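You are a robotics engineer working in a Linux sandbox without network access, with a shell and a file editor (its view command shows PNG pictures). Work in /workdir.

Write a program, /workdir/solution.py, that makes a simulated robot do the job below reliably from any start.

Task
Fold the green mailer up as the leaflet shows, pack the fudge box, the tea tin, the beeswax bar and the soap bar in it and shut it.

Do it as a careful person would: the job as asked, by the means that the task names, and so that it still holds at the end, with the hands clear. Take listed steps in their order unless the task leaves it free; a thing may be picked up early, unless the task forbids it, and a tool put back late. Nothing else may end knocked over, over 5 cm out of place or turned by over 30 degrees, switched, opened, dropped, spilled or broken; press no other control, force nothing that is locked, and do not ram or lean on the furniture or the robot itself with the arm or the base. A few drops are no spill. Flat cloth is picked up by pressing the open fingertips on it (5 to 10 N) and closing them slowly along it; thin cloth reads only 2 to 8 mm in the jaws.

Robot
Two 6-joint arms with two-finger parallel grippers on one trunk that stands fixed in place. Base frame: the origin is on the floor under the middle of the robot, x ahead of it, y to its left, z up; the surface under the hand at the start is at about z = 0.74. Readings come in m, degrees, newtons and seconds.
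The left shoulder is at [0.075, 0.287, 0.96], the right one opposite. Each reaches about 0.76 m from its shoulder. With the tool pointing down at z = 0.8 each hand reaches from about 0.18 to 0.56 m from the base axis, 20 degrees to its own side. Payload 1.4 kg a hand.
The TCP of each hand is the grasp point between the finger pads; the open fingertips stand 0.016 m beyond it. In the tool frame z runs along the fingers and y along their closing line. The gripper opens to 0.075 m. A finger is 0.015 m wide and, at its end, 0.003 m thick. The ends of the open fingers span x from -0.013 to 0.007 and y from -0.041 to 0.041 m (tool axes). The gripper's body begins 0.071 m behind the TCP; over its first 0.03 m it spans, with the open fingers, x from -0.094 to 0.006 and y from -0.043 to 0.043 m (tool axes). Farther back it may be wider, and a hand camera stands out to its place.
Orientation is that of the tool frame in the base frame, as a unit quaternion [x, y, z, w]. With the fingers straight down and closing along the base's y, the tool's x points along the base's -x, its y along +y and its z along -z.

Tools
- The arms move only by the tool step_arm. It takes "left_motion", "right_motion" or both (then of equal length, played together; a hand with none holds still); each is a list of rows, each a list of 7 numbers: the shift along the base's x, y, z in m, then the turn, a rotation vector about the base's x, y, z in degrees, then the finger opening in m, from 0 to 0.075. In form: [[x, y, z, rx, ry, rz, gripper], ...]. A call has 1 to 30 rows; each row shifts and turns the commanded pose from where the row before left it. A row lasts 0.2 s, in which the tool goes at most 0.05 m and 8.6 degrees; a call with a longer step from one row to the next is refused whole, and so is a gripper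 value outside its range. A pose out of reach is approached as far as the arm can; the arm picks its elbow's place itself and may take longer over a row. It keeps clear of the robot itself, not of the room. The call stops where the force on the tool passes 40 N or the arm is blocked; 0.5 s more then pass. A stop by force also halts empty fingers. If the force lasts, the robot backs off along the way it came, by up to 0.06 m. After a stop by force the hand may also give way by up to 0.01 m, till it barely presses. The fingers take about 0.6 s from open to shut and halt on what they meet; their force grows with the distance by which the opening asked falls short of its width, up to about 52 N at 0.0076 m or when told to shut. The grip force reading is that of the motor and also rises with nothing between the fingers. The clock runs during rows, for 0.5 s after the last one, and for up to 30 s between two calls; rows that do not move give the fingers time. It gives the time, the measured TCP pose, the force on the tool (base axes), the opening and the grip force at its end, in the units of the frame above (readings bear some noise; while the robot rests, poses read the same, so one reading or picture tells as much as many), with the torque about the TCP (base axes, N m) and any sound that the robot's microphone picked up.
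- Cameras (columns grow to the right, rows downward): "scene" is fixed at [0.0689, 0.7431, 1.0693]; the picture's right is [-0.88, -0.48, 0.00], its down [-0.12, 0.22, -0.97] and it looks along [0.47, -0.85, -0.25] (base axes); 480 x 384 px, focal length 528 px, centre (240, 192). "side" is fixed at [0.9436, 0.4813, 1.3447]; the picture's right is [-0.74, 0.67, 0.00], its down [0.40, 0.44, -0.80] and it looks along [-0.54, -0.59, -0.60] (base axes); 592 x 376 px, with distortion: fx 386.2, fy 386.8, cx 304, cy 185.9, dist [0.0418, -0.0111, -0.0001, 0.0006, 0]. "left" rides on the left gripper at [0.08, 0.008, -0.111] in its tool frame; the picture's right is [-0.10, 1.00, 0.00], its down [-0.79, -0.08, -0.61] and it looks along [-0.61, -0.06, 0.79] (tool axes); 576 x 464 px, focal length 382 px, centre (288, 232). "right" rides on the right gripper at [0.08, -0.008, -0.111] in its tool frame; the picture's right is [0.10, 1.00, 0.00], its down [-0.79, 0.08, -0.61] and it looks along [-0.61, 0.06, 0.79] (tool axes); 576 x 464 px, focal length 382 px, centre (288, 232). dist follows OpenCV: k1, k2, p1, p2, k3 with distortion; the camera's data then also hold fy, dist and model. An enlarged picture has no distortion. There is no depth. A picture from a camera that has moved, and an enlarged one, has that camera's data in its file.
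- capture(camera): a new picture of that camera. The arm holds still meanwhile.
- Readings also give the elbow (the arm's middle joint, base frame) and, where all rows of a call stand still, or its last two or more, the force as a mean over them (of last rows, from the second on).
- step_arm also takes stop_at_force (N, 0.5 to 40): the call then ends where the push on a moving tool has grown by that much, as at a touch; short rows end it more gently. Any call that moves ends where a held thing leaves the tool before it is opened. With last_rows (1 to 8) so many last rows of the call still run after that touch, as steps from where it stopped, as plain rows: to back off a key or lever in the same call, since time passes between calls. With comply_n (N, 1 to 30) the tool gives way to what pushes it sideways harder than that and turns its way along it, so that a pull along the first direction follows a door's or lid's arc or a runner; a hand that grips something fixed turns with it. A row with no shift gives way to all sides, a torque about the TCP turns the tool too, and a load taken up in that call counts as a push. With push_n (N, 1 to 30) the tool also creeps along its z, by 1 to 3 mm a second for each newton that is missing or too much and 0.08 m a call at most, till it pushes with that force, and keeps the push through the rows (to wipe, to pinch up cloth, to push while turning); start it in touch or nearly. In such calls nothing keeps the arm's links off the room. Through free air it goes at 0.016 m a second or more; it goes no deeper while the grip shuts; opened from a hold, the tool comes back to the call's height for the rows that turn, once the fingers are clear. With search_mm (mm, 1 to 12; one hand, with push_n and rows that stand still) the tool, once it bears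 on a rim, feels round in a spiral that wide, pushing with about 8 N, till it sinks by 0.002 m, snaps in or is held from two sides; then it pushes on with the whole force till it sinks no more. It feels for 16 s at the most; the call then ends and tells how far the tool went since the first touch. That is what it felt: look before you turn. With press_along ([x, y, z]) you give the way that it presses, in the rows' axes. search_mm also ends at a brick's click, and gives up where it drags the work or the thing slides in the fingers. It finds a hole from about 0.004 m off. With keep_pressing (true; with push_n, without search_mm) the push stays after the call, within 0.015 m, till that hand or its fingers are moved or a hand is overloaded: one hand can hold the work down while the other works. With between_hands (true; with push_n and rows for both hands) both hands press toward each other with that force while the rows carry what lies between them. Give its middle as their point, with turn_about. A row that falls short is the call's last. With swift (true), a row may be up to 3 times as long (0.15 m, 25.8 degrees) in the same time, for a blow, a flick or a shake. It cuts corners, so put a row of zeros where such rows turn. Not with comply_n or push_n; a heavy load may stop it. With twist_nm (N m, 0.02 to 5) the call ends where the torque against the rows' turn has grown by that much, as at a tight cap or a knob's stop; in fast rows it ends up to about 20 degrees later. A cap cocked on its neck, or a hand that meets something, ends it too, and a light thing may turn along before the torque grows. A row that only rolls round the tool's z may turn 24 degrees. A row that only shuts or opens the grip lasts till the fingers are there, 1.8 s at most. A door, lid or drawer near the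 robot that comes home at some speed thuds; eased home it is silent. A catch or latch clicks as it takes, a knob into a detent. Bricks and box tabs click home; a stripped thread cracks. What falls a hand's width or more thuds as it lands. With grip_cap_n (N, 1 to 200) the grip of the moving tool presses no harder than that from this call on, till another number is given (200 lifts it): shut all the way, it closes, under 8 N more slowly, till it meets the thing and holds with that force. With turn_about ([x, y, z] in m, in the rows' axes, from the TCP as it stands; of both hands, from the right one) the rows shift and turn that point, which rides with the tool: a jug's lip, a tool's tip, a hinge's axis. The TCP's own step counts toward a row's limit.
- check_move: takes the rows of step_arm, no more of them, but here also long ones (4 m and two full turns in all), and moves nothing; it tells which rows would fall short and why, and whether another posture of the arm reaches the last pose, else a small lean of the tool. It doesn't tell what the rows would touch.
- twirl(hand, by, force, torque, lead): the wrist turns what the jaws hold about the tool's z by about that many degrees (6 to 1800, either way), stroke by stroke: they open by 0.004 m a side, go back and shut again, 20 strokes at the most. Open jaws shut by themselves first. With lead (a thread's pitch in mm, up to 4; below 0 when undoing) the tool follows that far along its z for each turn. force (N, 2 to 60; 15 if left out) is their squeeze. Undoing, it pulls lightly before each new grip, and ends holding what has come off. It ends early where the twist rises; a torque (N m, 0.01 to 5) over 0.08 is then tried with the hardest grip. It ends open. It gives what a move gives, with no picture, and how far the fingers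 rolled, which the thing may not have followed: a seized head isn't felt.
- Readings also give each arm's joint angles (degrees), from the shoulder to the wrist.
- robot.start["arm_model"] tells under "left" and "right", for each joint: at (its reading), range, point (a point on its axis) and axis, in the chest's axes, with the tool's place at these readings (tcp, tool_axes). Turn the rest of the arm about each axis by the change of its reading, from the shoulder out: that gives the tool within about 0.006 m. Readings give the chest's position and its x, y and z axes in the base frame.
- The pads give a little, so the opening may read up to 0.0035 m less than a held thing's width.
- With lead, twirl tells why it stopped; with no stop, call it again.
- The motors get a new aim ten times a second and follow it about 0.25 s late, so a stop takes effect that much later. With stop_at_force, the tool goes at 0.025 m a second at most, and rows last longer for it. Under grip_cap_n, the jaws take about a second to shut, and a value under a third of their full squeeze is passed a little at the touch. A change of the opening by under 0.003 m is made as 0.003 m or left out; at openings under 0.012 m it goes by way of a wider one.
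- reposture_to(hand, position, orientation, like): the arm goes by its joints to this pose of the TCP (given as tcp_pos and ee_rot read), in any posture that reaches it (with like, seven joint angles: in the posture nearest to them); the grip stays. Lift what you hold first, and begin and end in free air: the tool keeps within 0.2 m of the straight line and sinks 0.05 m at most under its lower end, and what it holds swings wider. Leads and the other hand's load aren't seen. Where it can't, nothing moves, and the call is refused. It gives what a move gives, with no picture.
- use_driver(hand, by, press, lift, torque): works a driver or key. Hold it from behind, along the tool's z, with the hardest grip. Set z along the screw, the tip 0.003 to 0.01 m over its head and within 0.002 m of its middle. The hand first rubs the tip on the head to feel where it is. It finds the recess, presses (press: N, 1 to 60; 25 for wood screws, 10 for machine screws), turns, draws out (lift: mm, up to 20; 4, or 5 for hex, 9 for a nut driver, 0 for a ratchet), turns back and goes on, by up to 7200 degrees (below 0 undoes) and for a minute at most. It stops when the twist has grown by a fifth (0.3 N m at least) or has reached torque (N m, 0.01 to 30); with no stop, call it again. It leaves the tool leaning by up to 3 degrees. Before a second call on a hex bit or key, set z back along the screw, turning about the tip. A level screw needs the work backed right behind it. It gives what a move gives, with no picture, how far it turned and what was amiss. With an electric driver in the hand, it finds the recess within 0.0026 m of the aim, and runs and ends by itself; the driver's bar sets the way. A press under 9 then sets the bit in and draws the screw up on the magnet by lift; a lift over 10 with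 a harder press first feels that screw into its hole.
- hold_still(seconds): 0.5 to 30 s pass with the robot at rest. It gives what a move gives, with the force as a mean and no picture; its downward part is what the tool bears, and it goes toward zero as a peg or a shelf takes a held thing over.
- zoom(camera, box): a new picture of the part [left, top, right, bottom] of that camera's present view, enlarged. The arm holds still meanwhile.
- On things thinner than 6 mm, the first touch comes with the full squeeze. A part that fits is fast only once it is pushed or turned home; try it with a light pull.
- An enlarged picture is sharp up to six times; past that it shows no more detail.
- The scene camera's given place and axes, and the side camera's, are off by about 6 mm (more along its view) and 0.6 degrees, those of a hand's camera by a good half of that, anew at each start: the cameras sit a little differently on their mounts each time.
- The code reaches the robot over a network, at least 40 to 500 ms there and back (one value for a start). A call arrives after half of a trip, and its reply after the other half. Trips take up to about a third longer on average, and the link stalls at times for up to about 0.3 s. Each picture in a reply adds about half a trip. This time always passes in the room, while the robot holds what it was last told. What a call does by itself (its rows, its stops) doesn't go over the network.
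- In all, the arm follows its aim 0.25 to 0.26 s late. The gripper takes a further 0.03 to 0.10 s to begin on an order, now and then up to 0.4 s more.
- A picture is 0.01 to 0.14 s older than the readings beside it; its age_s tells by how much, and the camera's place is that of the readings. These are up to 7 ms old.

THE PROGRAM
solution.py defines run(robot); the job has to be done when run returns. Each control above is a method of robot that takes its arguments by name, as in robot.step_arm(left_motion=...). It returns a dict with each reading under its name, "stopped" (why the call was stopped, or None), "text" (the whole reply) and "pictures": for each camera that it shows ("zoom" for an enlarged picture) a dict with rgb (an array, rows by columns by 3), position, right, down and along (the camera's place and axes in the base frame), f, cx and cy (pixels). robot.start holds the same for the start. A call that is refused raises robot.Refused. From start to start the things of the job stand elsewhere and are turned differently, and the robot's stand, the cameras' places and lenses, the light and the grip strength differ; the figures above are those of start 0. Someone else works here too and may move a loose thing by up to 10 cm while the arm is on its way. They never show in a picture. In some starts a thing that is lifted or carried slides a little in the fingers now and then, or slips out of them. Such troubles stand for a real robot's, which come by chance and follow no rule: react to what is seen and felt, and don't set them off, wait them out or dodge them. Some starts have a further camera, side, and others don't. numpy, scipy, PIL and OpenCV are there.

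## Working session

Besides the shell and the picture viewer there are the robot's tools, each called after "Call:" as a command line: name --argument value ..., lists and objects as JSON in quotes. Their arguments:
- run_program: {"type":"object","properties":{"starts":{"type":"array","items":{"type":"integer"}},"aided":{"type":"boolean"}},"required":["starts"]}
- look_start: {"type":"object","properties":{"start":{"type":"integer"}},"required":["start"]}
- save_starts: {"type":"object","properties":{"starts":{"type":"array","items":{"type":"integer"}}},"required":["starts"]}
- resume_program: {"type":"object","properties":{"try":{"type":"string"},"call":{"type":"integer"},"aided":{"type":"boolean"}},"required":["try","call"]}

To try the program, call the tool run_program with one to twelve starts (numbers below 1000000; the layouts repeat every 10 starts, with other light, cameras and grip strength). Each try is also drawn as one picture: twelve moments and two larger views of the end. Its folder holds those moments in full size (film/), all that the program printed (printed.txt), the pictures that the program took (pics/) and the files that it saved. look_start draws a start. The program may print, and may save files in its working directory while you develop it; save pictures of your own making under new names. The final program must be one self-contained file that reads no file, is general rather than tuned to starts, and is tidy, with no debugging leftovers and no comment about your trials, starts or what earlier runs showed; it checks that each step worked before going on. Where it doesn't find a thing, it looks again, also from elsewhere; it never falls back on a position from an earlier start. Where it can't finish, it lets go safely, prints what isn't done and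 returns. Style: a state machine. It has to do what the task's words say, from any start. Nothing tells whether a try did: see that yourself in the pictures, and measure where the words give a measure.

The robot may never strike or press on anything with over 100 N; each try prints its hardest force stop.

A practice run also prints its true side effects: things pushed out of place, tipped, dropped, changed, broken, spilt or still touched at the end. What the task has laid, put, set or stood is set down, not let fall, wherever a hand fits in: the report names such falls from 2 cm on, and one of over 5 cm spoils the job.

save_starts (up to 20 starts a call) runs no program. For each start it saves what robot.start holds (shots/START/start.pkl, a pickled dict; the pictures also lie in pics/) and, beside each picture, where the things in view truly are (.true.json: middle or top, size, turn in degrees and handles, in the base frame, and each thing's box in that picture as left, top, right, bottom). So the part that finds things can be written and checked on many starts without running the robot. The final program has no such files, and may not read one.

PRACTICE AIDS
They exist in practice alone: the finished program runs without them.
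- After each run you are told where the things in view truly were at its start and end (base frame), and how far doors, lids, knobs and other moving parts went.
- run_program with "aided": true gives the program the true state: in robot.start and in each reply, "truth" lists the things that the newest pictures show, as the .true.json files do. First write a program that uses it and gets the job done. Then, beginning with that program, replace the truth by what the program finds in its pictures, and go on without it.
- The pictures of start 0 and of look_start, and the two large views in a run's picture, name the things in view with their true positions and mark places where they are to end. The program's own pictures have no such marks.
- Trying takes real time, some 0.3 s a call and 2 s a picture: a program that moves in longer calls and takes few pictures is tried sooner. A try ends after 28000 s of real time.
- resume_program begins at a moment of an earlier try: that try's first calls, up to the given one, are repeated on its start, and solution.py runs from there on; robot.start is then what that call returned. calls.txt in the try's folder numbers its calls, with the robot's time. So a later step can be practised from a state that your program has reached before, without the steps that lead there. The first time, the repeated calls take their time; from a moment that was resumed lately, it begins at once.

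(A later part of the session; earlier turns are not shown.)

View /workdir/runs/106_start100/film.png

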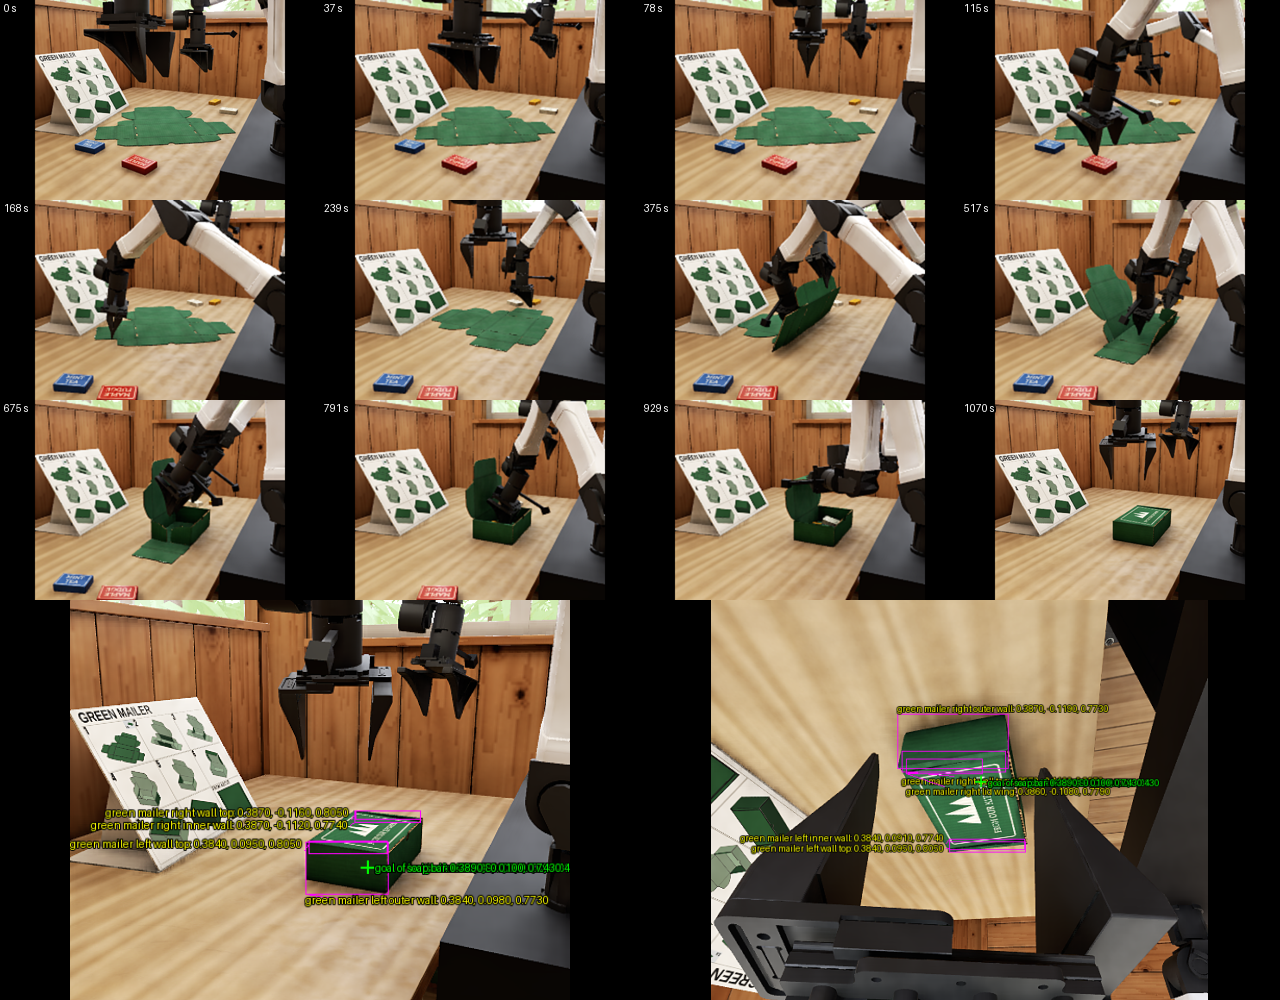

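```bash
cd /workdir; ls runs/106_start100 runs/106_start100/film; ls runs/106_start100/pics | grep png | tail -22; grep -h -B3 -A1 'stopped in row 14' runs/10[345]_*/log.txt | grep -v 105_start86 | cut -c1-200 | head -12
```

```text
runs/106_start100:
calls.txt
film
film.png
pics
printed.txt
solution.py

runs/106_start100/film:
00_0s.png
01_37s.png
02_78s.png
03_115s.png
04_168s.png
05_239s.png
06_375s.png
07_517s.png
08_675s.png
09_791s.png
10_929s.png
11_1070s.png
557_zoom.png
560_right.png
578_left.png
579_right.png
592_left.png
593_right.png
594_zoom.png
595_zoom.png
599_left.png
614_left.png
615_right.png
635_left.png
636_right.png
655_left.png
656_right.png
672_left.png
673_right.png
712_left.png
713_right.png
714_zoom.png
715_zoom.png
716_zoom.png
  [400] .press_tabs l [-102.9   12.3   11.8] m[ 2 -6 -5] r1 g8.5 F6/60 | 398 -6 742 -90.0  Louter=90 Linner=105 LfE=90 LbE=90 Ltop=76 RfE=90 front=89 Rinner=91 Rtop=88 Router=90
  [401] .carry l [-102.    28.2   11. ] m[ 0 -9 -6] r2 g8.4 F7/60 ; r [ 54.6 -51.7  38.4] m[-2 -1 -1] r1 g2.4 P[  0   1 -10] F12/60 | 411 -7 741 -91.0  Louter=90 Linner=104 LfE=90 LbE=90 Ltop=76 RfE=9
  [402] .press_tabs l [-104.3   11.    11.6] m[ 1 -7 -5] r1 g9.3 F5/4 | 411 -7 741 -91.0  Louter=90 Linner=103 LfE=90 LbE=90 Ltop=77 RfE=90 front=90 Rinner=91 Rtop=88 Router=90
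   [403] heard: click, click | stopped in row 14 (left hand): the arm was blocked (reset) [-0.5, 1.2, 3.5] [0.5, 0.5, 0.3]
  [404] .end_roll l [-97.7  18.5  18.4] m[ 4 -1  0] r1 g30.5 F7/1 | 412 -7 742 -91.0  Linner=90 Louter=90 LbE=90 Ltop=90 LfE=90 RfE=90 front=90 Rinner=91 Rtop=88 Router=90
  [405] .end_roll l [-105.8  -10.2   78.1] m[ -1 -11 -13] r3 g30.5 F5/0 | 412 -7 742 -91.0  Ltop=90 RfE=90 Louter=90 Linner=90 LfE=90 front=90 Rinner=91 LbE=90 Rtop=88 Router=90
!! roll sides: the arm stopped short: stopped in row 14 (left hand): the 
== roll_sides @405
--
  [506] .press_tabs l [-101.9    9.9   12. ] m[ 3 -8 -5] r2 g8.6 F6/60 | 399 -4 742 -88.0  Louter=90 Linner=109 LfE=90 LbE=90 Ltop=71 RfE=90 front=89 Rinner=91 Rtop=89 Router=90
  [507] .carry l [-100.3   29.5   11.6] m[  1 -11  -5] r2 g8.4 F5/60 ; r [ 52.9 -51.8  40. ] m[-3 -1  1] r1 g2.5 P[  0   0 -10] F11/60 | 413 -5 741 -91.0  Louter=90 Linner=108 LfE=90 LbE=90 Ltop=72 Rf
  [508] .press_tabs l [-103.6    9.3   12.2] m[ 2 -9 -5] r2 g9.3 F3/3 | 413 -4 742 -91.0  Louter=90 Linner=105 LfE=90 LbE=90 Ltop=76 RfE=90 front=89 Rinner=91 Rtop=89 Router=90
```

```bash
cd /workdir; python3 - <<'E'
import cv2,numpy as np,glob
rows=[]
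ims=[cv2.imread('runs/106_start100/pics/'+n) for n in ('672_left.png','673_right.png')]
for s in (104,106):
    ims.append(cv2.imread(sorted(glob.glob(f'runs/106_start{s}/film/*.png'))[-1]))
ims=[cv2.resize(i,(480,384)) for i in ims]
cv2.imwrite('/tmp/m.png',np.vstack([np.hstack(ims[:2]),np.hstack(ims[2:])]))
E
grep -n 'row 14' -B1 runs/10[345]_*/log.txt | grep -v start86 | cut -c1-150 | grep stopped
```

```text
runs/103_start64/log.txt:323:   [403] heard: click, click | stopped in row 14 (left hand): the arm was blocked (reset) [-0.5, 1.2, 3.5] [0.5, 0.5, 0.3
runs/103_start64/log.txt:326:!! roll sides: the arm stopped short: stopped in row 14 (left hand): the 
runs/103_start66/log.txt:364:   [509] heard: click, click | stopped in row 14 (left hand): the arm was blocked (reset) [-0.3, 2.5, 7.3] [-0.5, 0.2, 0.
runs/103_start66/log.txt:367:!! roll sides: the arm stopped short: stopped in row 14 (left hand): the 
runs/104_start77/log.txt:296:   [403] stopped in row 14 (right hand): the held thing left the tool (reset) [0.5, 1.2, 0.5] [0.2, 0.3, 2.4]
```

View /tmp/m.png

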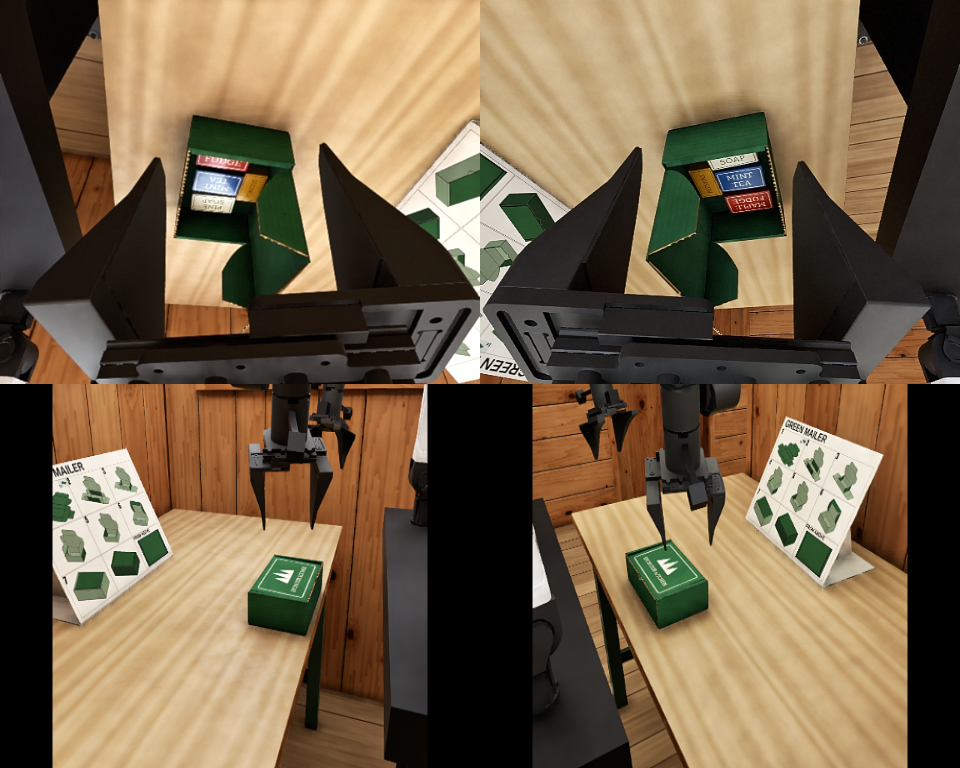

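Call:
run_program --starts '[112,115,117,118]' --aided false

```text
start 112: the program ran to its end; ended at 1349 s after 706 calls; force stops 0; side effects: none; picture: runs/107_start112/film.png
truly, at the start (base frame, m): green mailer middle [0.363, 0.098, 0.741], turned -114.0 degrees; fudge box middle [0.329, 0.464, 0.749], turned -102.0 degrees; green mailer inside top [0.367, 0.096, 0.743], turned -114.0 degrees; tea tin middle [0.615, 0.343, 0.749], turned 96.0 degrees; beeswax bar middle [0.424, -0.227, 0.748], turned 122.0 degrees; soap bar middle [0.52, -0.263, 0.749], turned 48.0 degrees; green mailer right wall top middle [0.291, -0.061, 0.741], turned to 0.0 degrees (shut 90.0, open 0.0); green mailer right inner wall middle [0.277, -0.093, 0.741], turned to 0.0 degrees (shut 90.0, open 0.0); green mailer left front ear middle [0.331, 0.261, 0.741], turned to -0.0 degrees (shut 90.0, open 0.0); green mailer right outer wall middle [0.305, -0.03, 0.741], turned to 0.0 degrees (shut 90.0, open 0.0); green mailer right front ear middle [0.219, 0.015, 0.741], turned to -0.0 degrees (shut 90.0, open 0.0); green mailer left outer wall middle [0.421, 0.225, 0.741], turned to 0.0 degrees (shut 90.0, open 0.0); green mailer front wall middle [0.274, 0.138, 0.741], turned to 0.0 degrees (shut 90.0, open 0.0); green mailer left wall top middle [0.436, 0.257, 0.741], turned to 0.0 degrees (shut 90.0, open 0.0); green mailer right back ear middle [0.396, -0.065, 0.741], turned to 0.0 degrees (shut 90.0, open 0.0); green mailer left inner wall middle [0.45, 0.288, 0.741], turned to 0.0 degrees (shut 90.0, open 0.0)
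truly, at the end (base frame, m): green mailer middle [0.383, -0.008, 0.741], turned -90.0 degrees; fudge box middle [0.364, 0.051, 0.752], turned 179.0 degrees; green mailer inside top [0.387, -0.008, 0.743], turned -90.0 degrees; tea tin middle [0.366, -0.011, 0.752], turned 180.0 degrees; beeswax bar middle [0.423, -0.013, 0.751], turned -88.0 degrees; soap bar middle [0.369, -0.068, 0.752], turned 3.0 degrees; green mailer left wall top middle [0.382, 0.098, 0.805], turned to 88.0 degrees (shut 90.0, open 0.0); green mailer right wall top middle [0.383, -0.113, 0.805], turned to 87.3 degrees (shut 90.0, open 0.0); green mailer left front ear middle [0.345, 0.097, 0.772], turned to 89.6 degrees (shut 90.0, open 0.0); green mailer left outer wall middle [0.382, 0.101, 0.773], turned to 89.6 degrees (shut 90.0, open 0.0); green mailer right front ear middle [0.346, -0.113, 0.772], turned to 89.6 degrees (shut 90.0, open 0.0); green mailer left lid wing middle [0.382, 0.09, 0.779], turned to 89.1 degrees (shut 90.0, open 0.0); green mailer right outer wall middle [0.383, -0.116, 0.773], turned to 89.6 degrees (shut 90.0, open 0.0); green mailer left inner wall middle [0.382, 0.094, 0.774], turned to 91.4 degrees (shut 90.0, open 0.0); green mailer right lid wing middle [0.383, -0.105, 0.779], turned to 89.1 degrees (shut 90.0, open 0.0); green mailer right inner wall middle [0.383, -0.109, 0.774], turned to 92.0 degrees (shut 90.0, open 0.0)
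truly, parts that move: green mailer right wall top turns from 90 (shut) to 0 (open) degrees: 0 at the start, 0 to 89.9 on the way, 87.3 at the end; green mailer right inner wall turns from 90 (shut) to 0 (open) degrees: 0 at the start, 0 to 125.8 on the way, 92 at the end; green mailer left front ear turns from 90 (shut) to 0 (open) degrees: -0 at the start, -36.2 to 158.1 on the way, 89.6 at the end; green mailer right outer wall turns from 90 (shut) to 0 (open) degrees: 0 at the start, 0 to 90.4 on the way, 89.6 at the end; green mailer right front ear turns from 90 (shut) to 0 (open) degrees: -0 at the start, -36.7 to 150.7 on the way, 89.6 at the end; green mailer left outer wall turns from 90 (shut) to 0 (open) degrees: 0 at the start, 0 to 90.4 on the way, 89.6 at the end; green mailer front wall turns from 90 (shut) to 0 (open) degrees: 0 at the start, 0 to 133.5 on the way, 89.2 at the end; green mailer left wall top turns from 90 (shut) to 0 (open) degrees: 0 at the start, -0.5 to 89.3 on the way, 88 at the end
clear table: the tea tin is not where it was

start 115: the program ran to its end; ended at 1046 s after 579 calls; force stops 0; side effects: none; picture: runs/107_start115/film.png
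truly, at the start (base frame, m): green mailer middle [0.413, 0.002, 0.741], turned -103.0 degrees; fudge box middle [0.512, 0.292, 0.749], turned -139.0 degrees; green mailer inside top [0.417, 0.001, 0.743], turned -103.0 degrees; tea tin middle [0.496, 0.466, 0.749], turned -34.0 degrees; beeswax bar middle [0.314, -0.265, 0.748], turned 77.0 degrees; soap bar middle [0.372, -0.357, 0.749], turned 9.0 degrees; green mailer right front ear middle [0.288, -0.108, 0.741], turned to -0.0 degrees (shut 90.0, open 0.0); green mailer left front ear middle [0.348, 0.155, 0.741], turned to -0.0 degrees (shut 90.0, open 0.0); green mailer right outer wall middle [0.382, -0.134, 0.741], turned to 0.0 degrees (shut 90.0, open 0.0); green mailer right wall top middle [0.374, -0.168, 0.741], turned to 0.0 degrees (shut 90.0, open 0.0); green mailer left wall top middle [0.452, 0.173, 0.741], turned to 0.0 degrees (shut 90.0, open 0.0); green mailer right inner wall middle [0.366, -0.202, 0.741], turned to 0.0 degrees (shut 90.0, open 0.0); green mailer left outer wall middle [0.444, 0.139, 0.741], turned to 0.0 degrees (shut 90.0, open 0.0); green mailer left inner wall middle [0.459, 0.206, 0.741], turned to 0.0 degrees (shut 90.0, open 0.0); green mailer front wall middle [0.317, 0.024, 0.741], turned to 0.0 degrees (shut 90.0, open 0.0); green mailer right back ear middle [0.477, -0.151, 0.741], turned to 0.0 degrees (shut 90.0, open 0.0)
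truly, at the end (base frame, m): green mailer middle [0.384, 0.006, 0.741], turned -90.0 degrees; fudge box middle [0.368, 0.068, 0.752], turned 180.0 degrees; green mailer inside top [0.388, 0.006, 0.743], turned -90.0 degrees; tea tin middle [0.367, 0.003, 0.752], turned -2.0 degrees; beeswax bar middle [0.424, -0.002, 0.751], turned 90.0 degrees; soap bar middle [0.369, -0.054, 0.752], turned 3.0 degrees; green mailer right wall top middle [0.384, -0.099, 0.805], turned to 88.2 degrees (shut 90.0, open 0.0); green mailer left wall top middle [0.385, 0.112, 0.805], turned to 88.7 degrees (shut 90.0, open 0.0); green mailer right front ear middle [0.347, -0.099, 0.772], turned to 89.6 degrees (shut 90.0, open 0.0); green mailer right outer wall middle [0.384, -0.102, 0.773], turned to 89.6 degrees (shut 90.0, open 0.0); green mailer left front ear middle [0.348, 0.112, 0.772], turned to 89.6 degrees (shut 90.0, open 0.0); green mailer left outer wall middle [0.385, 0.115, 0.773], turned to 89.6 degrees (shut 90.0, open 0.0); green mailer right lid wing middle [0.384, -0.091, 0.779], turned to 89.1 degrees (shut 90.0, open 0.0); green mailer right inner wall middle [0.384, -0.095, 0.774], turned to 91.2 degrees (shut 90.0, open 0.0); green mailer left lid wing middle [0.385, 0.104, 0.779], turned to 89.1 degrees (shut 90.0, open 0.0); green mailer left inner wall middle [0.385, 0.108, 0.774], turned to 90.6 degrees (shut 90.0, open 0.0)
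truly, parts that move: green mailer right front ear turns from 90 (shut) to 0 (open) degrees: -0 at the start, -36.4 to 154.3 on the way, 89.6 at the end; green mailer left front ear turns from 90 (shut) to 0 (open) degrees: -0 at the start, -35.7 to 156.7 on the way, 89.6 at the end; green mailer right outer wall turns from 90 (shut) to 0 (open) degrees: 0 at the start, 0 to 90.4 on the way, 89.6 at the end; green mailer right wall top turns from 90 (shut) to 0 (open) degrees: 0 at the start, 0 to 90.2 on the way, 88.2 at the end; green mailer left wall top turns from 90 (shut) to 0 (open) degrees: 0 at the start, 0 to 90.4 on the way, 88.7 at the end; green mailer right inner wall turns from 90 (shut) to 0 (open) degrees: 0 at the start, 0 to 124.8 on the way, 91.2 at the end; green mailer left outer wall turns from 90 (shut) to 0 (open) degrees: 0 at the start, 0 to 90.4 on the way, 89.6 at the end; green mailer left inner wall turns from 90 (shut) to 0 (open) degrees: 0 at the start, 0 to 104.7 on the way, 90.6 at the end

start 117: the program ran to its end; ended at 1342 s after 732 calls; force stops 0; side effects: none; picture: runs/107_start117/film.png
truly, at the start (base frame, m): green mailer middle [0.447, 0.058, 0.741], turned -152.0 degrees; fudge box middle [0.37, 0.423, 0.749], turned -87.0 degrees; green mailer inside top [0.449, 0.055, 0.743], turned -152.0 degrees; tea tin middle [0.438, 0.31, 0.749], turned 106.0 degrees; beeswax bar middle [0.401, -0.364, 0.748], turned -67.0 degrees; soap bar middle [0.297, -0.304, 0.749], turned -134.0 degrees; green mailer right back ear middle [0.375, -0.091, 0.741], turned to 0.0 degrees (shut 90.0, open 0.0); green mailer right wall top middle [0.294, -0.025, 0.741], turned to 0.0 degrees (shut 90.0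, open 0.0); green mailer right inner wall middle [0.264, -0.041, 0.741], turned to 0.0 degrees (shut 90.0, open 0.0); green mailer right outer wall middle [0.324, -0.008, 0.741], turned to 0.0 degrees (shut 90.0, open 0.0); green mailer right lid wing middle [0.435, -0.171, 0.741], turned to 0.0 degrees (shut 90.0, open 0.0); green mailer right front ear middle [0.283, 0.079, 0.741], turned to -0.0 degrees (shut 90.0, open 0.0); green mailer back wall middle [0.494, -0.028, 0.741], turned to -0.0 degrees (shut 90.0, open 0.0); green mailer front wall middle [0.401, 0.144, 0.741], turned to 0.0 degrees (shut 90.0, open 0.0); green mailer lid middle [0.54, -0.113, 0.741], turned to 0.0 degrees (shut 90.0, open 0.0); green mailer tuck flap middle [0.585, -0.194, 0.741], turned to -0.0 degrees (shut 90.0, open 0.0)
truly, at the end (base frame, m): green mailer middle [0.385, -0.008, 0.741], turned -87.0 degrees; fudge box middle [0.375, 0.053, 0.752], turned -178.0 degrees; green mailer inside top [0.389, -0.008, 0.743], turned -87.0 degrees; tea tin middle [0.371, -0.013, 0.752], turned -176.0 degrees; soap bar middle [0.373, -0.07, 0.752], turned -177.0 degrees; green mailer left wall top middle [0.38, 0.097, 0.805], turned to 88.6 degrees (shut 90.0, open 0.0); green mailer right wall top middle [0.39, -0.113, 0.805], turned to 87.4 degrees (shut 90.0, open 0.0); green mailer left outer wall middle [0.379, 0.1, 0.773], turned to 89.6 degrees (shut 90.0, open 0.0); green mailer left front ear middle [0.343, 0.095, 0.772], turned to 89.6 degrees (shut 90.0, open 0.0); green mailer left lid wing middle [0.38, 0.089, 0.779], turned to 89.7 degrees (shut 90.0, open 0.0); green mailer left inner wall middle [0.38, 0.093, 0.774], turned to 90.8 degrees (shut 90.0, open 0.0);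 green mailer right front ear middle [0.353, -0.115, 0.772], turned to 89.6 degrees (shut 90.0, open 0.0); green mailer left back ear middle [0.416, 0.099, 0.771], turned to 89.6 degrees (shut 90.0, open 0.0); green mailer right outer wall middle [0.391, -0.117, 0.773], turned to 89.6 degrees (shut 90.0, open 0.0); green mailer right lid wing middle [0.39, -0.105, 0.779], turned to 89.1 degrees (shut 90.0, open 0.0); green mailer right inner wall middle [0.39, -0.109, 0.774], turned to 92.0 degrees (shut 90.0, open 0.0)
truly, parts that move: green mailer right back ear turns from 90 (shut) to 0 (open) degrees: 0 at the start, -17 to 145.6 on the way, 89.6 at the end; green mailer right wall top turns from 90 (shut) to 0 (open) degrees: 0 at the start, 0 to 90.2 on the way, 87.4 at the end; green mailer right inner wall turns from 90 (shut) to 0 (open) degrees: 0 at the start, 0 to 125.2 on the way, 92 at the end; green mailer right outer wall turns from 90 (shut) to 0 (open) degrees: 0 at the start, 0 to 90.4 on the way, 89.6 at the end; green mailer right lid wing turns from 90 (shut) to 0 (open) degrees: 0 at the start, -4.8 to 160.3 on the way, 89.1 at the end; green mailer right front ear turns from 90 (shut) to 0 (open) degrees: -0 at the start, -35.5 to 151.8 on the way, 89.6 at the end; green mailer back wall turns from 90 (shut) to 0 (open) degrees: -0 at the start, -0 to 92 on the way, 91.1 at the end; green mailer front wall turns from 90 (shut) to 0 (open) degrees: 0 at the start, 0 to 131.5 on the way, 89.2 at the end
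pack: the tea tin is not in the fingers

start 118: the program ran to its end; ended at 1095 s after 611 calls; force stops 0; side effects: none; picture: runs/107_start118/film.png
truly, at the start (base frame, m): green mailer middle [0.404, 0.123, 0.741], turned -105.0 degrees; fudge box middle [0.298, 0.369, 0.749], turned 55.0 degrees; green mailer inside top [0.407, 0.122, 0.743], turned -105.0 degrees; tea tin middle [0.566, 0.425, 0.749], turned 149.0 degrees; beeswax bar middle [0.502, -0.201, 0.748], turned -163.0 degrees; soap bar middle [0.307, -0.232, 0.749], turned 124.0 degrees; green mailer right inner wall middle [0.348, -0.078, 0.741], turned to 0.0 degrees (shut 90.0, open 0.0); green mailer right front ear middle [0.274, 0.019, 0.741], turned to -0.0 degrees (shut 90.0, open 0.0); green mailer right wall top middle [0.357, -0.045, 0.741], turned to 0.0 degrees (shut 90.0, open 0.0); green mailer right outer wall middle [0.366, -0.011, 0.741], turned to 0.0 degrees (shut 90.0, open 0.0); green mailer front wall middle [0.309, 0.15, 0.741], turned to 0.0 degrees (shut 90.0, open 0.0); green mailer left front ear middle [0.346, 0.279, 0.741], turned to -0.0 degrees (shut 90.0, open 0.0); green mailer right back ear middle [0.461, -0.032, 0.741], turned to 0.0 degrees (shut 90.0, open 0.0); green mailer left outer wall middle [0.441, 0.258, 0.741], turned to 0.0 degrees (shut 90.0, open 0.0); green mailer left wall top middle [0.45, 0.292, 0.741], turned to 0.0 degrees (shut 90.0, open 0.0); green mailer back wall middle [0.498, 0.097, 0.741], turned to -0.0 degrees (shut 90.0, open 0.0)
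truly, at the end (base frame, m): green mailer middle [0.393, -0.02, 0.741], turned -89.0 degrees; fudge box middle [0.298, 0.369, 0.749], turned 55.0 degrees; green mailer inside top [0.397, -0.02, 0.743], turned -89.0 degrees; tea tin middle [0.566, 0.425, 0.749], turned 149.0 degrees; beeswax bar middle [0.483, -0.446, 0.748], turned 162.0 degrees; soap bar middle [0.363, -0.447, 0.749], turned 155.0 degrees; green mailer left inner wall middle [0.388, 0.189, 0.742], turned to -0.0 degrees (shut 90.0, open 0.0); green mailer right front ear middle [0.357, -0.13, 0.774], turned to 82.5 degrees (shut 90.0, open 0.0); green mailer right wall top middle [0.397, -0.194, 0.746], turned to 47.0 degrees (shut 90.0, open 0.0); green mailer left front ear middle [0.351, 0.089, 0.774], turned to 79.3 degrees (shut 90.0, open 0.0); green mailer left wall top middle [0.389, 0.155, 0.742], turned to -0.0 degrees (shut 90.0, open 0.0); green mailer right inner wall middle [0.396, -0.165, 0.752], turned to 124.1 degrees (shut 90.0, open 0.0); green mailer left lid wing middle [0.527, 0.104, 0.851], turned to 0.1 degrees (shut 90.0, open 0.0); green mailer right outer wall middle [0.396, -0.16, 0.742], turned to 1.6 degrees (shut 90.0, open 0.0); green mailer right back ear middle [0.455, -0.134, 0.782], turned to 70.1 degrees (shut 90.0, open 0.0); green mailer right lid wing middle [0.533, -0.137, 0.85], turned to -1.1 degrees (shut 90.0, open 0.0)
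truly, parts that move: green mailer right inner wall turns from 90 (shut) to 0 (open) degrees: 0 at the start, 0 to 134.3 on the way, 124.1 at the end; green mailer right front ear turns from 90 (shut) to 0 (open) degrees: -0 at the start, -35.7 to 155.1 on the way, 82.5 at the end; green mailer right wall top turns from 90 (shut) to 0 (open) degrees: 0 at the start, 0 to 60.2 on the way, 47 at the end; green mailer right outer wall turns from 90 (shut) to 0 (open) degrees: 0 at the start, -9.6 to 90.5 on the way, 1.6 at the end; green mailer front wall turns from 90 (shut) to 0 (open) degrees: 0 at the start, 0 to 130.9 on the way, 86 at the end; green mailer left front ear turns from 90 (shut) to 0 (open) degrees: -0 at the start, -35.5 to 153.9 on the way, 79.3 at the end; green mailer right back ear turns from 90 (shut) to 0 (open) degrees: 0 at the start, -16.7 to 147.1 on the way, 70.1 at the end; green mailer left outer wall turns from 90 (shut) to 0 (open) degrees: 0 at the start, 0 to 2.2 on the way, 0.3 at the end
roll sides: the arm stopped short: stopped in row 14 (right hand): the arm was blocked; the commanded pose is now the measured one
Not done: gave up at 'roll sides'; that step and all later ones remain.
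```

```bash
cd /workdir; ls -d runs/107_*
```

```text
runs/107_start112
runs/107_start115
runs/107_start117
runs/107_start118
```

```bash
cd /workdir; d=runs/107_start118; ls $d/pics | grep png | tail -40 | tr '\n' ' '; echo; awk '{printf "%s:%s%s ", $1, int($2), ($4=="step_arm"?"":substr($4,1,3))}' $d/calls.txt | tr ' ' '\n' | tail -290 | tr '\n' ' '; ls runs/107_start117/pics | grep png | tail -12 | tr '\n' ' '
```

```text
178_zoom.png 187_right.png 188_zoom.png 211_left.png 212_right.png 229_left.png 230_right.png 258_left.png 259_right.png 288_left.png 289_right.png 318_left.png 319_right.png 342_left.png 343_right.png 373_left.png 374_right.png 375_zoom.png 388_left.png 389_right.png 439_left.png 440_right.png 461_left.png 462_right.png 474_left.png 475_right.png 497_left.png 498_right.png 542_left.png 543_right.png 556_left.png 557_right.png 578_left.png 579_right.png 621_left.png 622_right.png 643_left.png 644_right.png 664_left.png 665_right.png 
322:565 323:566rep 324:569 325:570rep 326:571rep 327:571cap 328:571cap 329:572zoo 330:575rep 331:576 332:578 333:580 334:581 335:583 336:585 337:586 338:588 339:589 340:590rep 341:593 342:593cap 343:593cap 344:594rep 345:597 346:598 347:600 348:602 349:604 350:605rep 351:608 352:610 353:611rep 354:612 355:613 356:614 357:615 358:617 359:618 360:620 361:621 362:623 363:626 364:628 365:630 366:631 367:635 368:637 369:639 370:640 371:644 372:646 373:648 374:649 375:653 376:655 377:656 378:658 379:662 380:664 381:666 382:667 383:669 384:671 385:672 386:673 387:675 388:676 389:680 390:680cap 391:680cap 392:686 393:688 394:690 395:691 396:693 397:695 398:696rep 399:697 400:700 401:702 402:705 403:707 404:708 405:710 406:713 407:714 408:716 409:717 410:721 411:721cap 412:722cap 413:724 414:726 415:728 416:729 417:731 418:733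 419:734 420:736 421:737 422:740 423:740cap 424:740cap 425:745 426:747 427:748 428:750 429:751 430:753 431:754 432:755rep 433:756 434:759 435:761 436:764 437:766 438:768 439:769 440:772 441:773 442:775 443:776 444:780 445:780cap 446:780cap 447:784 448:785 449:786 450:788 451:790 452:793 453:797 454:799 455:802 456:804 457:807 458:809 459:810 460:811 461:815 462:817 463:818 464:820 465:823 466:825 467:827 468:828 469:832 470:834 471:836 472:837 473:841 474:843 475:845 476:846 477:850 478:852 479:854 480:855 481:856 482:858 483:860 484:861 485:863 486:864 487:868 488:868cap 489:868cap 490:871rep 491:872 492:873rep 493:875 494:877 495:878 496:880 497:882 498:883 499:885 500:887 501:890 502:890cap 503:890cap 504:895 505:897 506:898 507:900 508:902 509:903 510:904rep 511:905 512:908 513:910 514:913 515:915 516:917 517:918 518:921 519:922 520:924 521:925 522:929 523:929cap 524:930cap 525:933 526:934 527:936 528:938 529:941 530:942rep 531:945 532:946 533:948 534:949 535:951 536:952 537:954 538:957 539:959 540:961 541:962 542:966 543:968 544:970 545:971 546:975 547:977 548:979 549:980 550:984 551:986 552:987 553:989 554:993 555:995 556:996 557:998 558:999 559:1001 560:1003 561:1004 562:1005 563:1007 564:1010 565:1011cap 566:1011cap 567:1013rep 568:1017 569:1018rep 570:1020 571:1021 572:1023 573:1025 574:1026 575:1029 576:1031 577:1034 578:1036 579:1037 580:1039 581:1041 582:1043 583:1044 584:1046 585:1050 586:1050cap 587:1050cap 588:1053rep 589:1057 590:1059 591:1060 592:1062 593:1064 594:1065 595:1067 596:1069 597:1073 598:1074 599:1076 600:1077 601:1080 602:1082 603:1083 604:1084 605:1089 606:1089cap 607:1089cap 608:1092rep 609:1093 610:1094rep 611:1095rep 692_right.png 710_left.png 711_right.png 731_left.png 732_right.png 750_left.png 751_right.png 789_left.png 790_right.png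 791_zoom.png 792_zoom.png 793_zoom.png 
```

View /workdir/runs/107_start118/film.png

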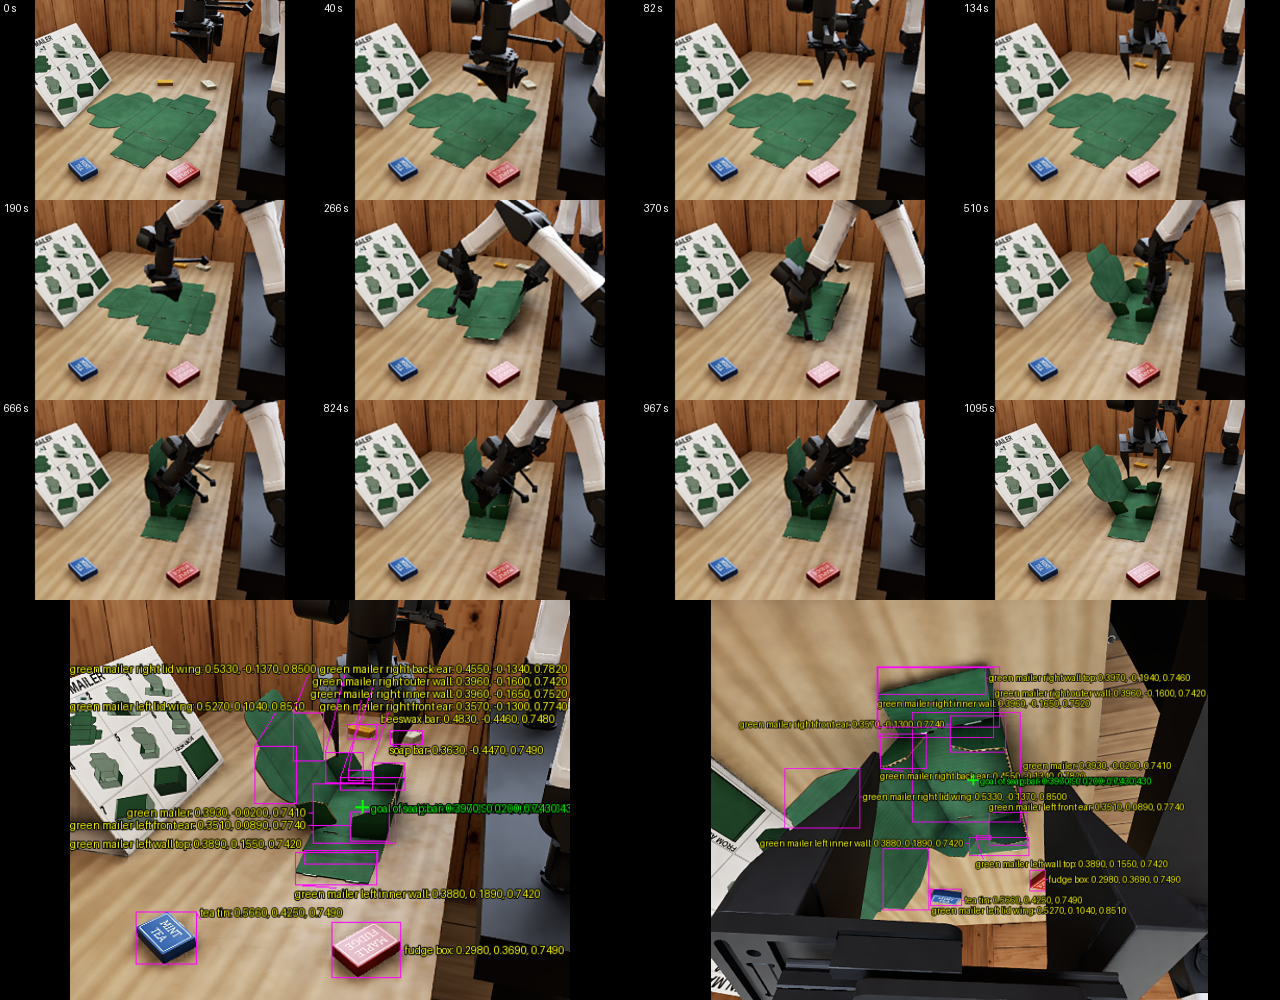

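```bash
cd /workdir; python3 - <<'E'
import cv2,numpy as np,glob
ims=[cv2.imread('runs/107_start118/pics/'+n)[20:330,100:480] for n in ('373_left.png','374_right.png','388_left.png','389_right.png','439_left.png','440_right.png','461_left.png','462_right.png')]+[cv2.imread('runs/107_start117/pics/751_right.png')[20:330,100:480]]
cv2.imwrite('/tmp/m.png',np.vstack([np.hstack(ims[i:i+3]) for i in (0,3,6)]))
E
grep -c . runs/107_start118/printed.txt
```

```text
2
```

View /tmp/m.png

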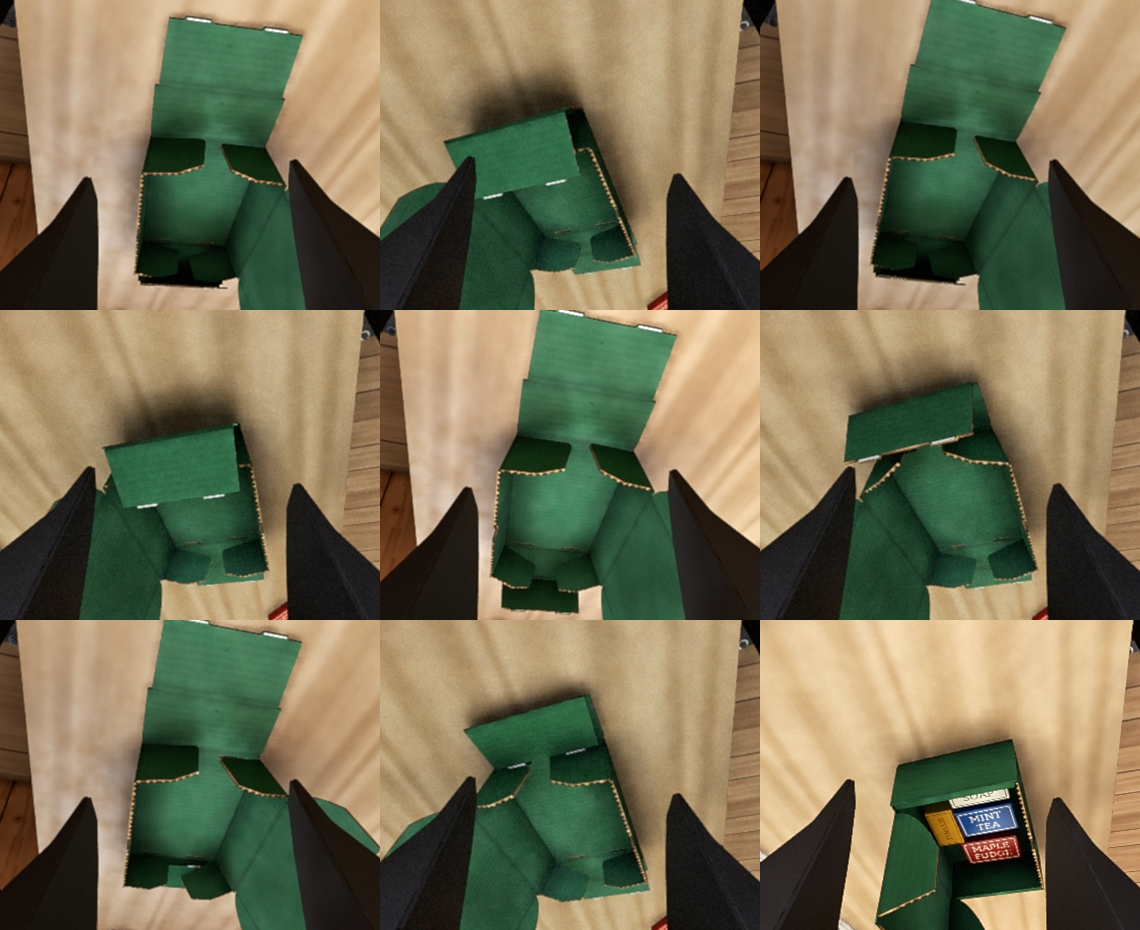

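```bash
cd /workdir; sed -n 112,215p dev/d_vision.py
```

```text
    by_angles = np.einsum("kni,ni->nk", np.array(creases), slope) * PATTERN.moves_with[owner[k]]
    by_mailer = np.c_[slope, np.cross(points - mailer.frame.origin, slope), by_angles]
    return weight, miss, by_mailer, -np.c_[slope, np.cross(points - view.frame.origin, slope)]


STOPS = {"lid": 93, "left outer": 93, "right outer": 93, "front": 102, "back": 102}    # no crease rests beyond these


def fit(views, mailer, place=(1e-6,) * 6, creases=None, scales=FINE):
    """Adjust the mailer and the views' cameras, each within its spread, till the edges agree.

    Returns the mailer, the share of edges explained in each view, and the information matrix.
    """
    first, frames, names = mailer, [v.frame for v in views], PATTERN.names
    own = 6 + len(names)
    spread = np.r_[place, np.radians([(creases or {}).get(n, 1e-4) for n in names]), *[v.spread for v in views]]
    for scale in scales:
        information, shares = np.zeros((len(spread),) * 2), []
        pull = -np.r_[mailer.frame.minus(first.frame), np.radians([mailer.angles[n] - first.angles[n] for n in names]),
                      *[v.frame.minus(f) for v, f in zip(views, frames)]] / spread ** 2
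        for i, view in enumerate(views):
            weight, miss, by_mailer, by_camera = edge_terms(view, mailer, scale)
            shares.append(weight.sum() / max(len(weight), 100))
            columns = np.r_[:own, own + 6 * i:own + 6 * i + 6]
            slopes = np.c_[by_mailer, by_camera]
            weighted = slopes.T * weight / (8 * scale ** 2)
            information[np.ix_(columns, columns)] += weighted @ slopes
            pull[columns] += weighted @ miss
        step = spread * np.linalg.solve(information * spread * spread[:, None] + np.eye(len(spread)), pull * spread)
        mailer = Mailer(mailer.frame.nudged(step[:6]),
                        {n: min(mailer.angles[n] + d, STOPS.get(n, 125)) for n, d in zip(names, np.degrees(step[6:own]))})
        for view, nudge in zip(views, step[own:].reshape(-1, 6)):
            view.frame = view.frame.nudged(nudge)
    return mailer, shares, information


def rivals(mailer, name):
    """Other likely angles for a crease in doubt; a side flap is flat, raised, sprung back from a roll, or locked."""
    if name.endswith("outer"):
        creases = [name.replace("outer", part) for part in ("outer", "top", "inner")]
        return [dict(zip(creases, angles)) for angles in ((0, 0, 0), (38, 3, 3), (45, 50, 8), (52, 42, 60), (90, 80, 100))]
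    return [{name: mailer.angles[name] + step} for step in (-50, -25, 25)]


# A fit with the share of edges that it explains; its merit is less where the views show wood in place of card.
Sighting = namedtuple("Sighting", "merit share mailer")


def best_of(*sightings):
    return max(sightings, key=lambda sighting: sighting.merit)


def refit(views, mailer, doubts, rocking, locked):
    """Fit the mailer anew, trying several angles for the creases in doubt; locked creases stay as they are."""
    frames = [view.frame for view in views]
    place = (0.015, 0.015, 0.01, 0.1, 0.02, 0.1) if rocking else (0.015, 0.015, 0.0005, 0.003, 0.003, 0.1)
    creases = {name: 15 if name in doubts else 4 for name in PATTERN.names[1:] if name not in locked}

    def attempt(guess):
        for view, frame in zip(views, frames):
            view.frame = frame
        found, shares, _ = fit(views, guess, place, creases, COARSE)
        on_wood = [np.prod(view.sample(np.uint8(view.wood), found.hem()[None]), axis=0).mean() for view in views]
        return Sighting(np.mean(shares) - 2 * np.mean(on_wood), np.mean(shares), found)

    guesses = [mailer.rocked(0), mailer.rocked(mailer.angles["back"])] if rocking else [mailer]
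    best = best_of(*map(attempt, guesses))
    for name in doubts:
        best = best_of(best, *[attempt(best.mailer.bent(angles)) for angles in rivals(mailer, name)])
    return attempt(best.mailer)


CELL = 0.005


def table_grid(cell):
    """Points of the table's plane in front of the robot; rows run along y."""
    x, y = np.meshgrid(np.arange(-0.1, 1.0, cell), np.arange(-0.75, 0.75, cell))
    return np.stack([x, y, np.full_like(x, TABLE + CARD)], -1)


def search_blank(views):
    """The flat blank's rough place, and the share of it that the views bear out."""
    cell = 0.005
    grid = table_grid(cell)
    votes, counts = np.zeros(grid.shape[:2], np.float32), 1e-6
    for view in views:
        vote, seen = view.sample(np.float32(np.where(view.green > 10, 1, -1 * view.wood)), grid)
        votes, counts = votes + vote * seen, counts + np.abs(vote) * seen
    votes = np.float32(votes / np.maximum(counts, 1))
    offsets = np.stack(np.meshgrid(*[np.arange(-70, 71) * cell] * 2), -1)
    best = (-np.inf, None)
    for yaw in range(-180, 180, 3):
        shape = np.float32(PATTERN.panel_at(offsets @ turn(Z, yaw)[:2, :2]) >= 0)
        _, score, _, (column, row) = cv2.minMaxLoc(cv2.filter2D(votes, -1, shape / shape.sum(), borderType=cv2.BORDER_CONSTANT))
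        if score > best[0]:
            best = (score, Frame((*grid[row, column, :2], TABLE), turn(Z, yaw)))
    return Mailer(best[1]), best[0]


def search_mailer(views, mailer):
    """The mailer, folded as it is, at the nearby place where the views show green rather than wood within its outline."""
    points = mailer.hem() - mailer.frame.origin
    shifts = np.stack(np.meshgrid(*[np.linspace(-0.13, 0.13, 27)] * 2, 0), -1).reshape(-1, 3)
```

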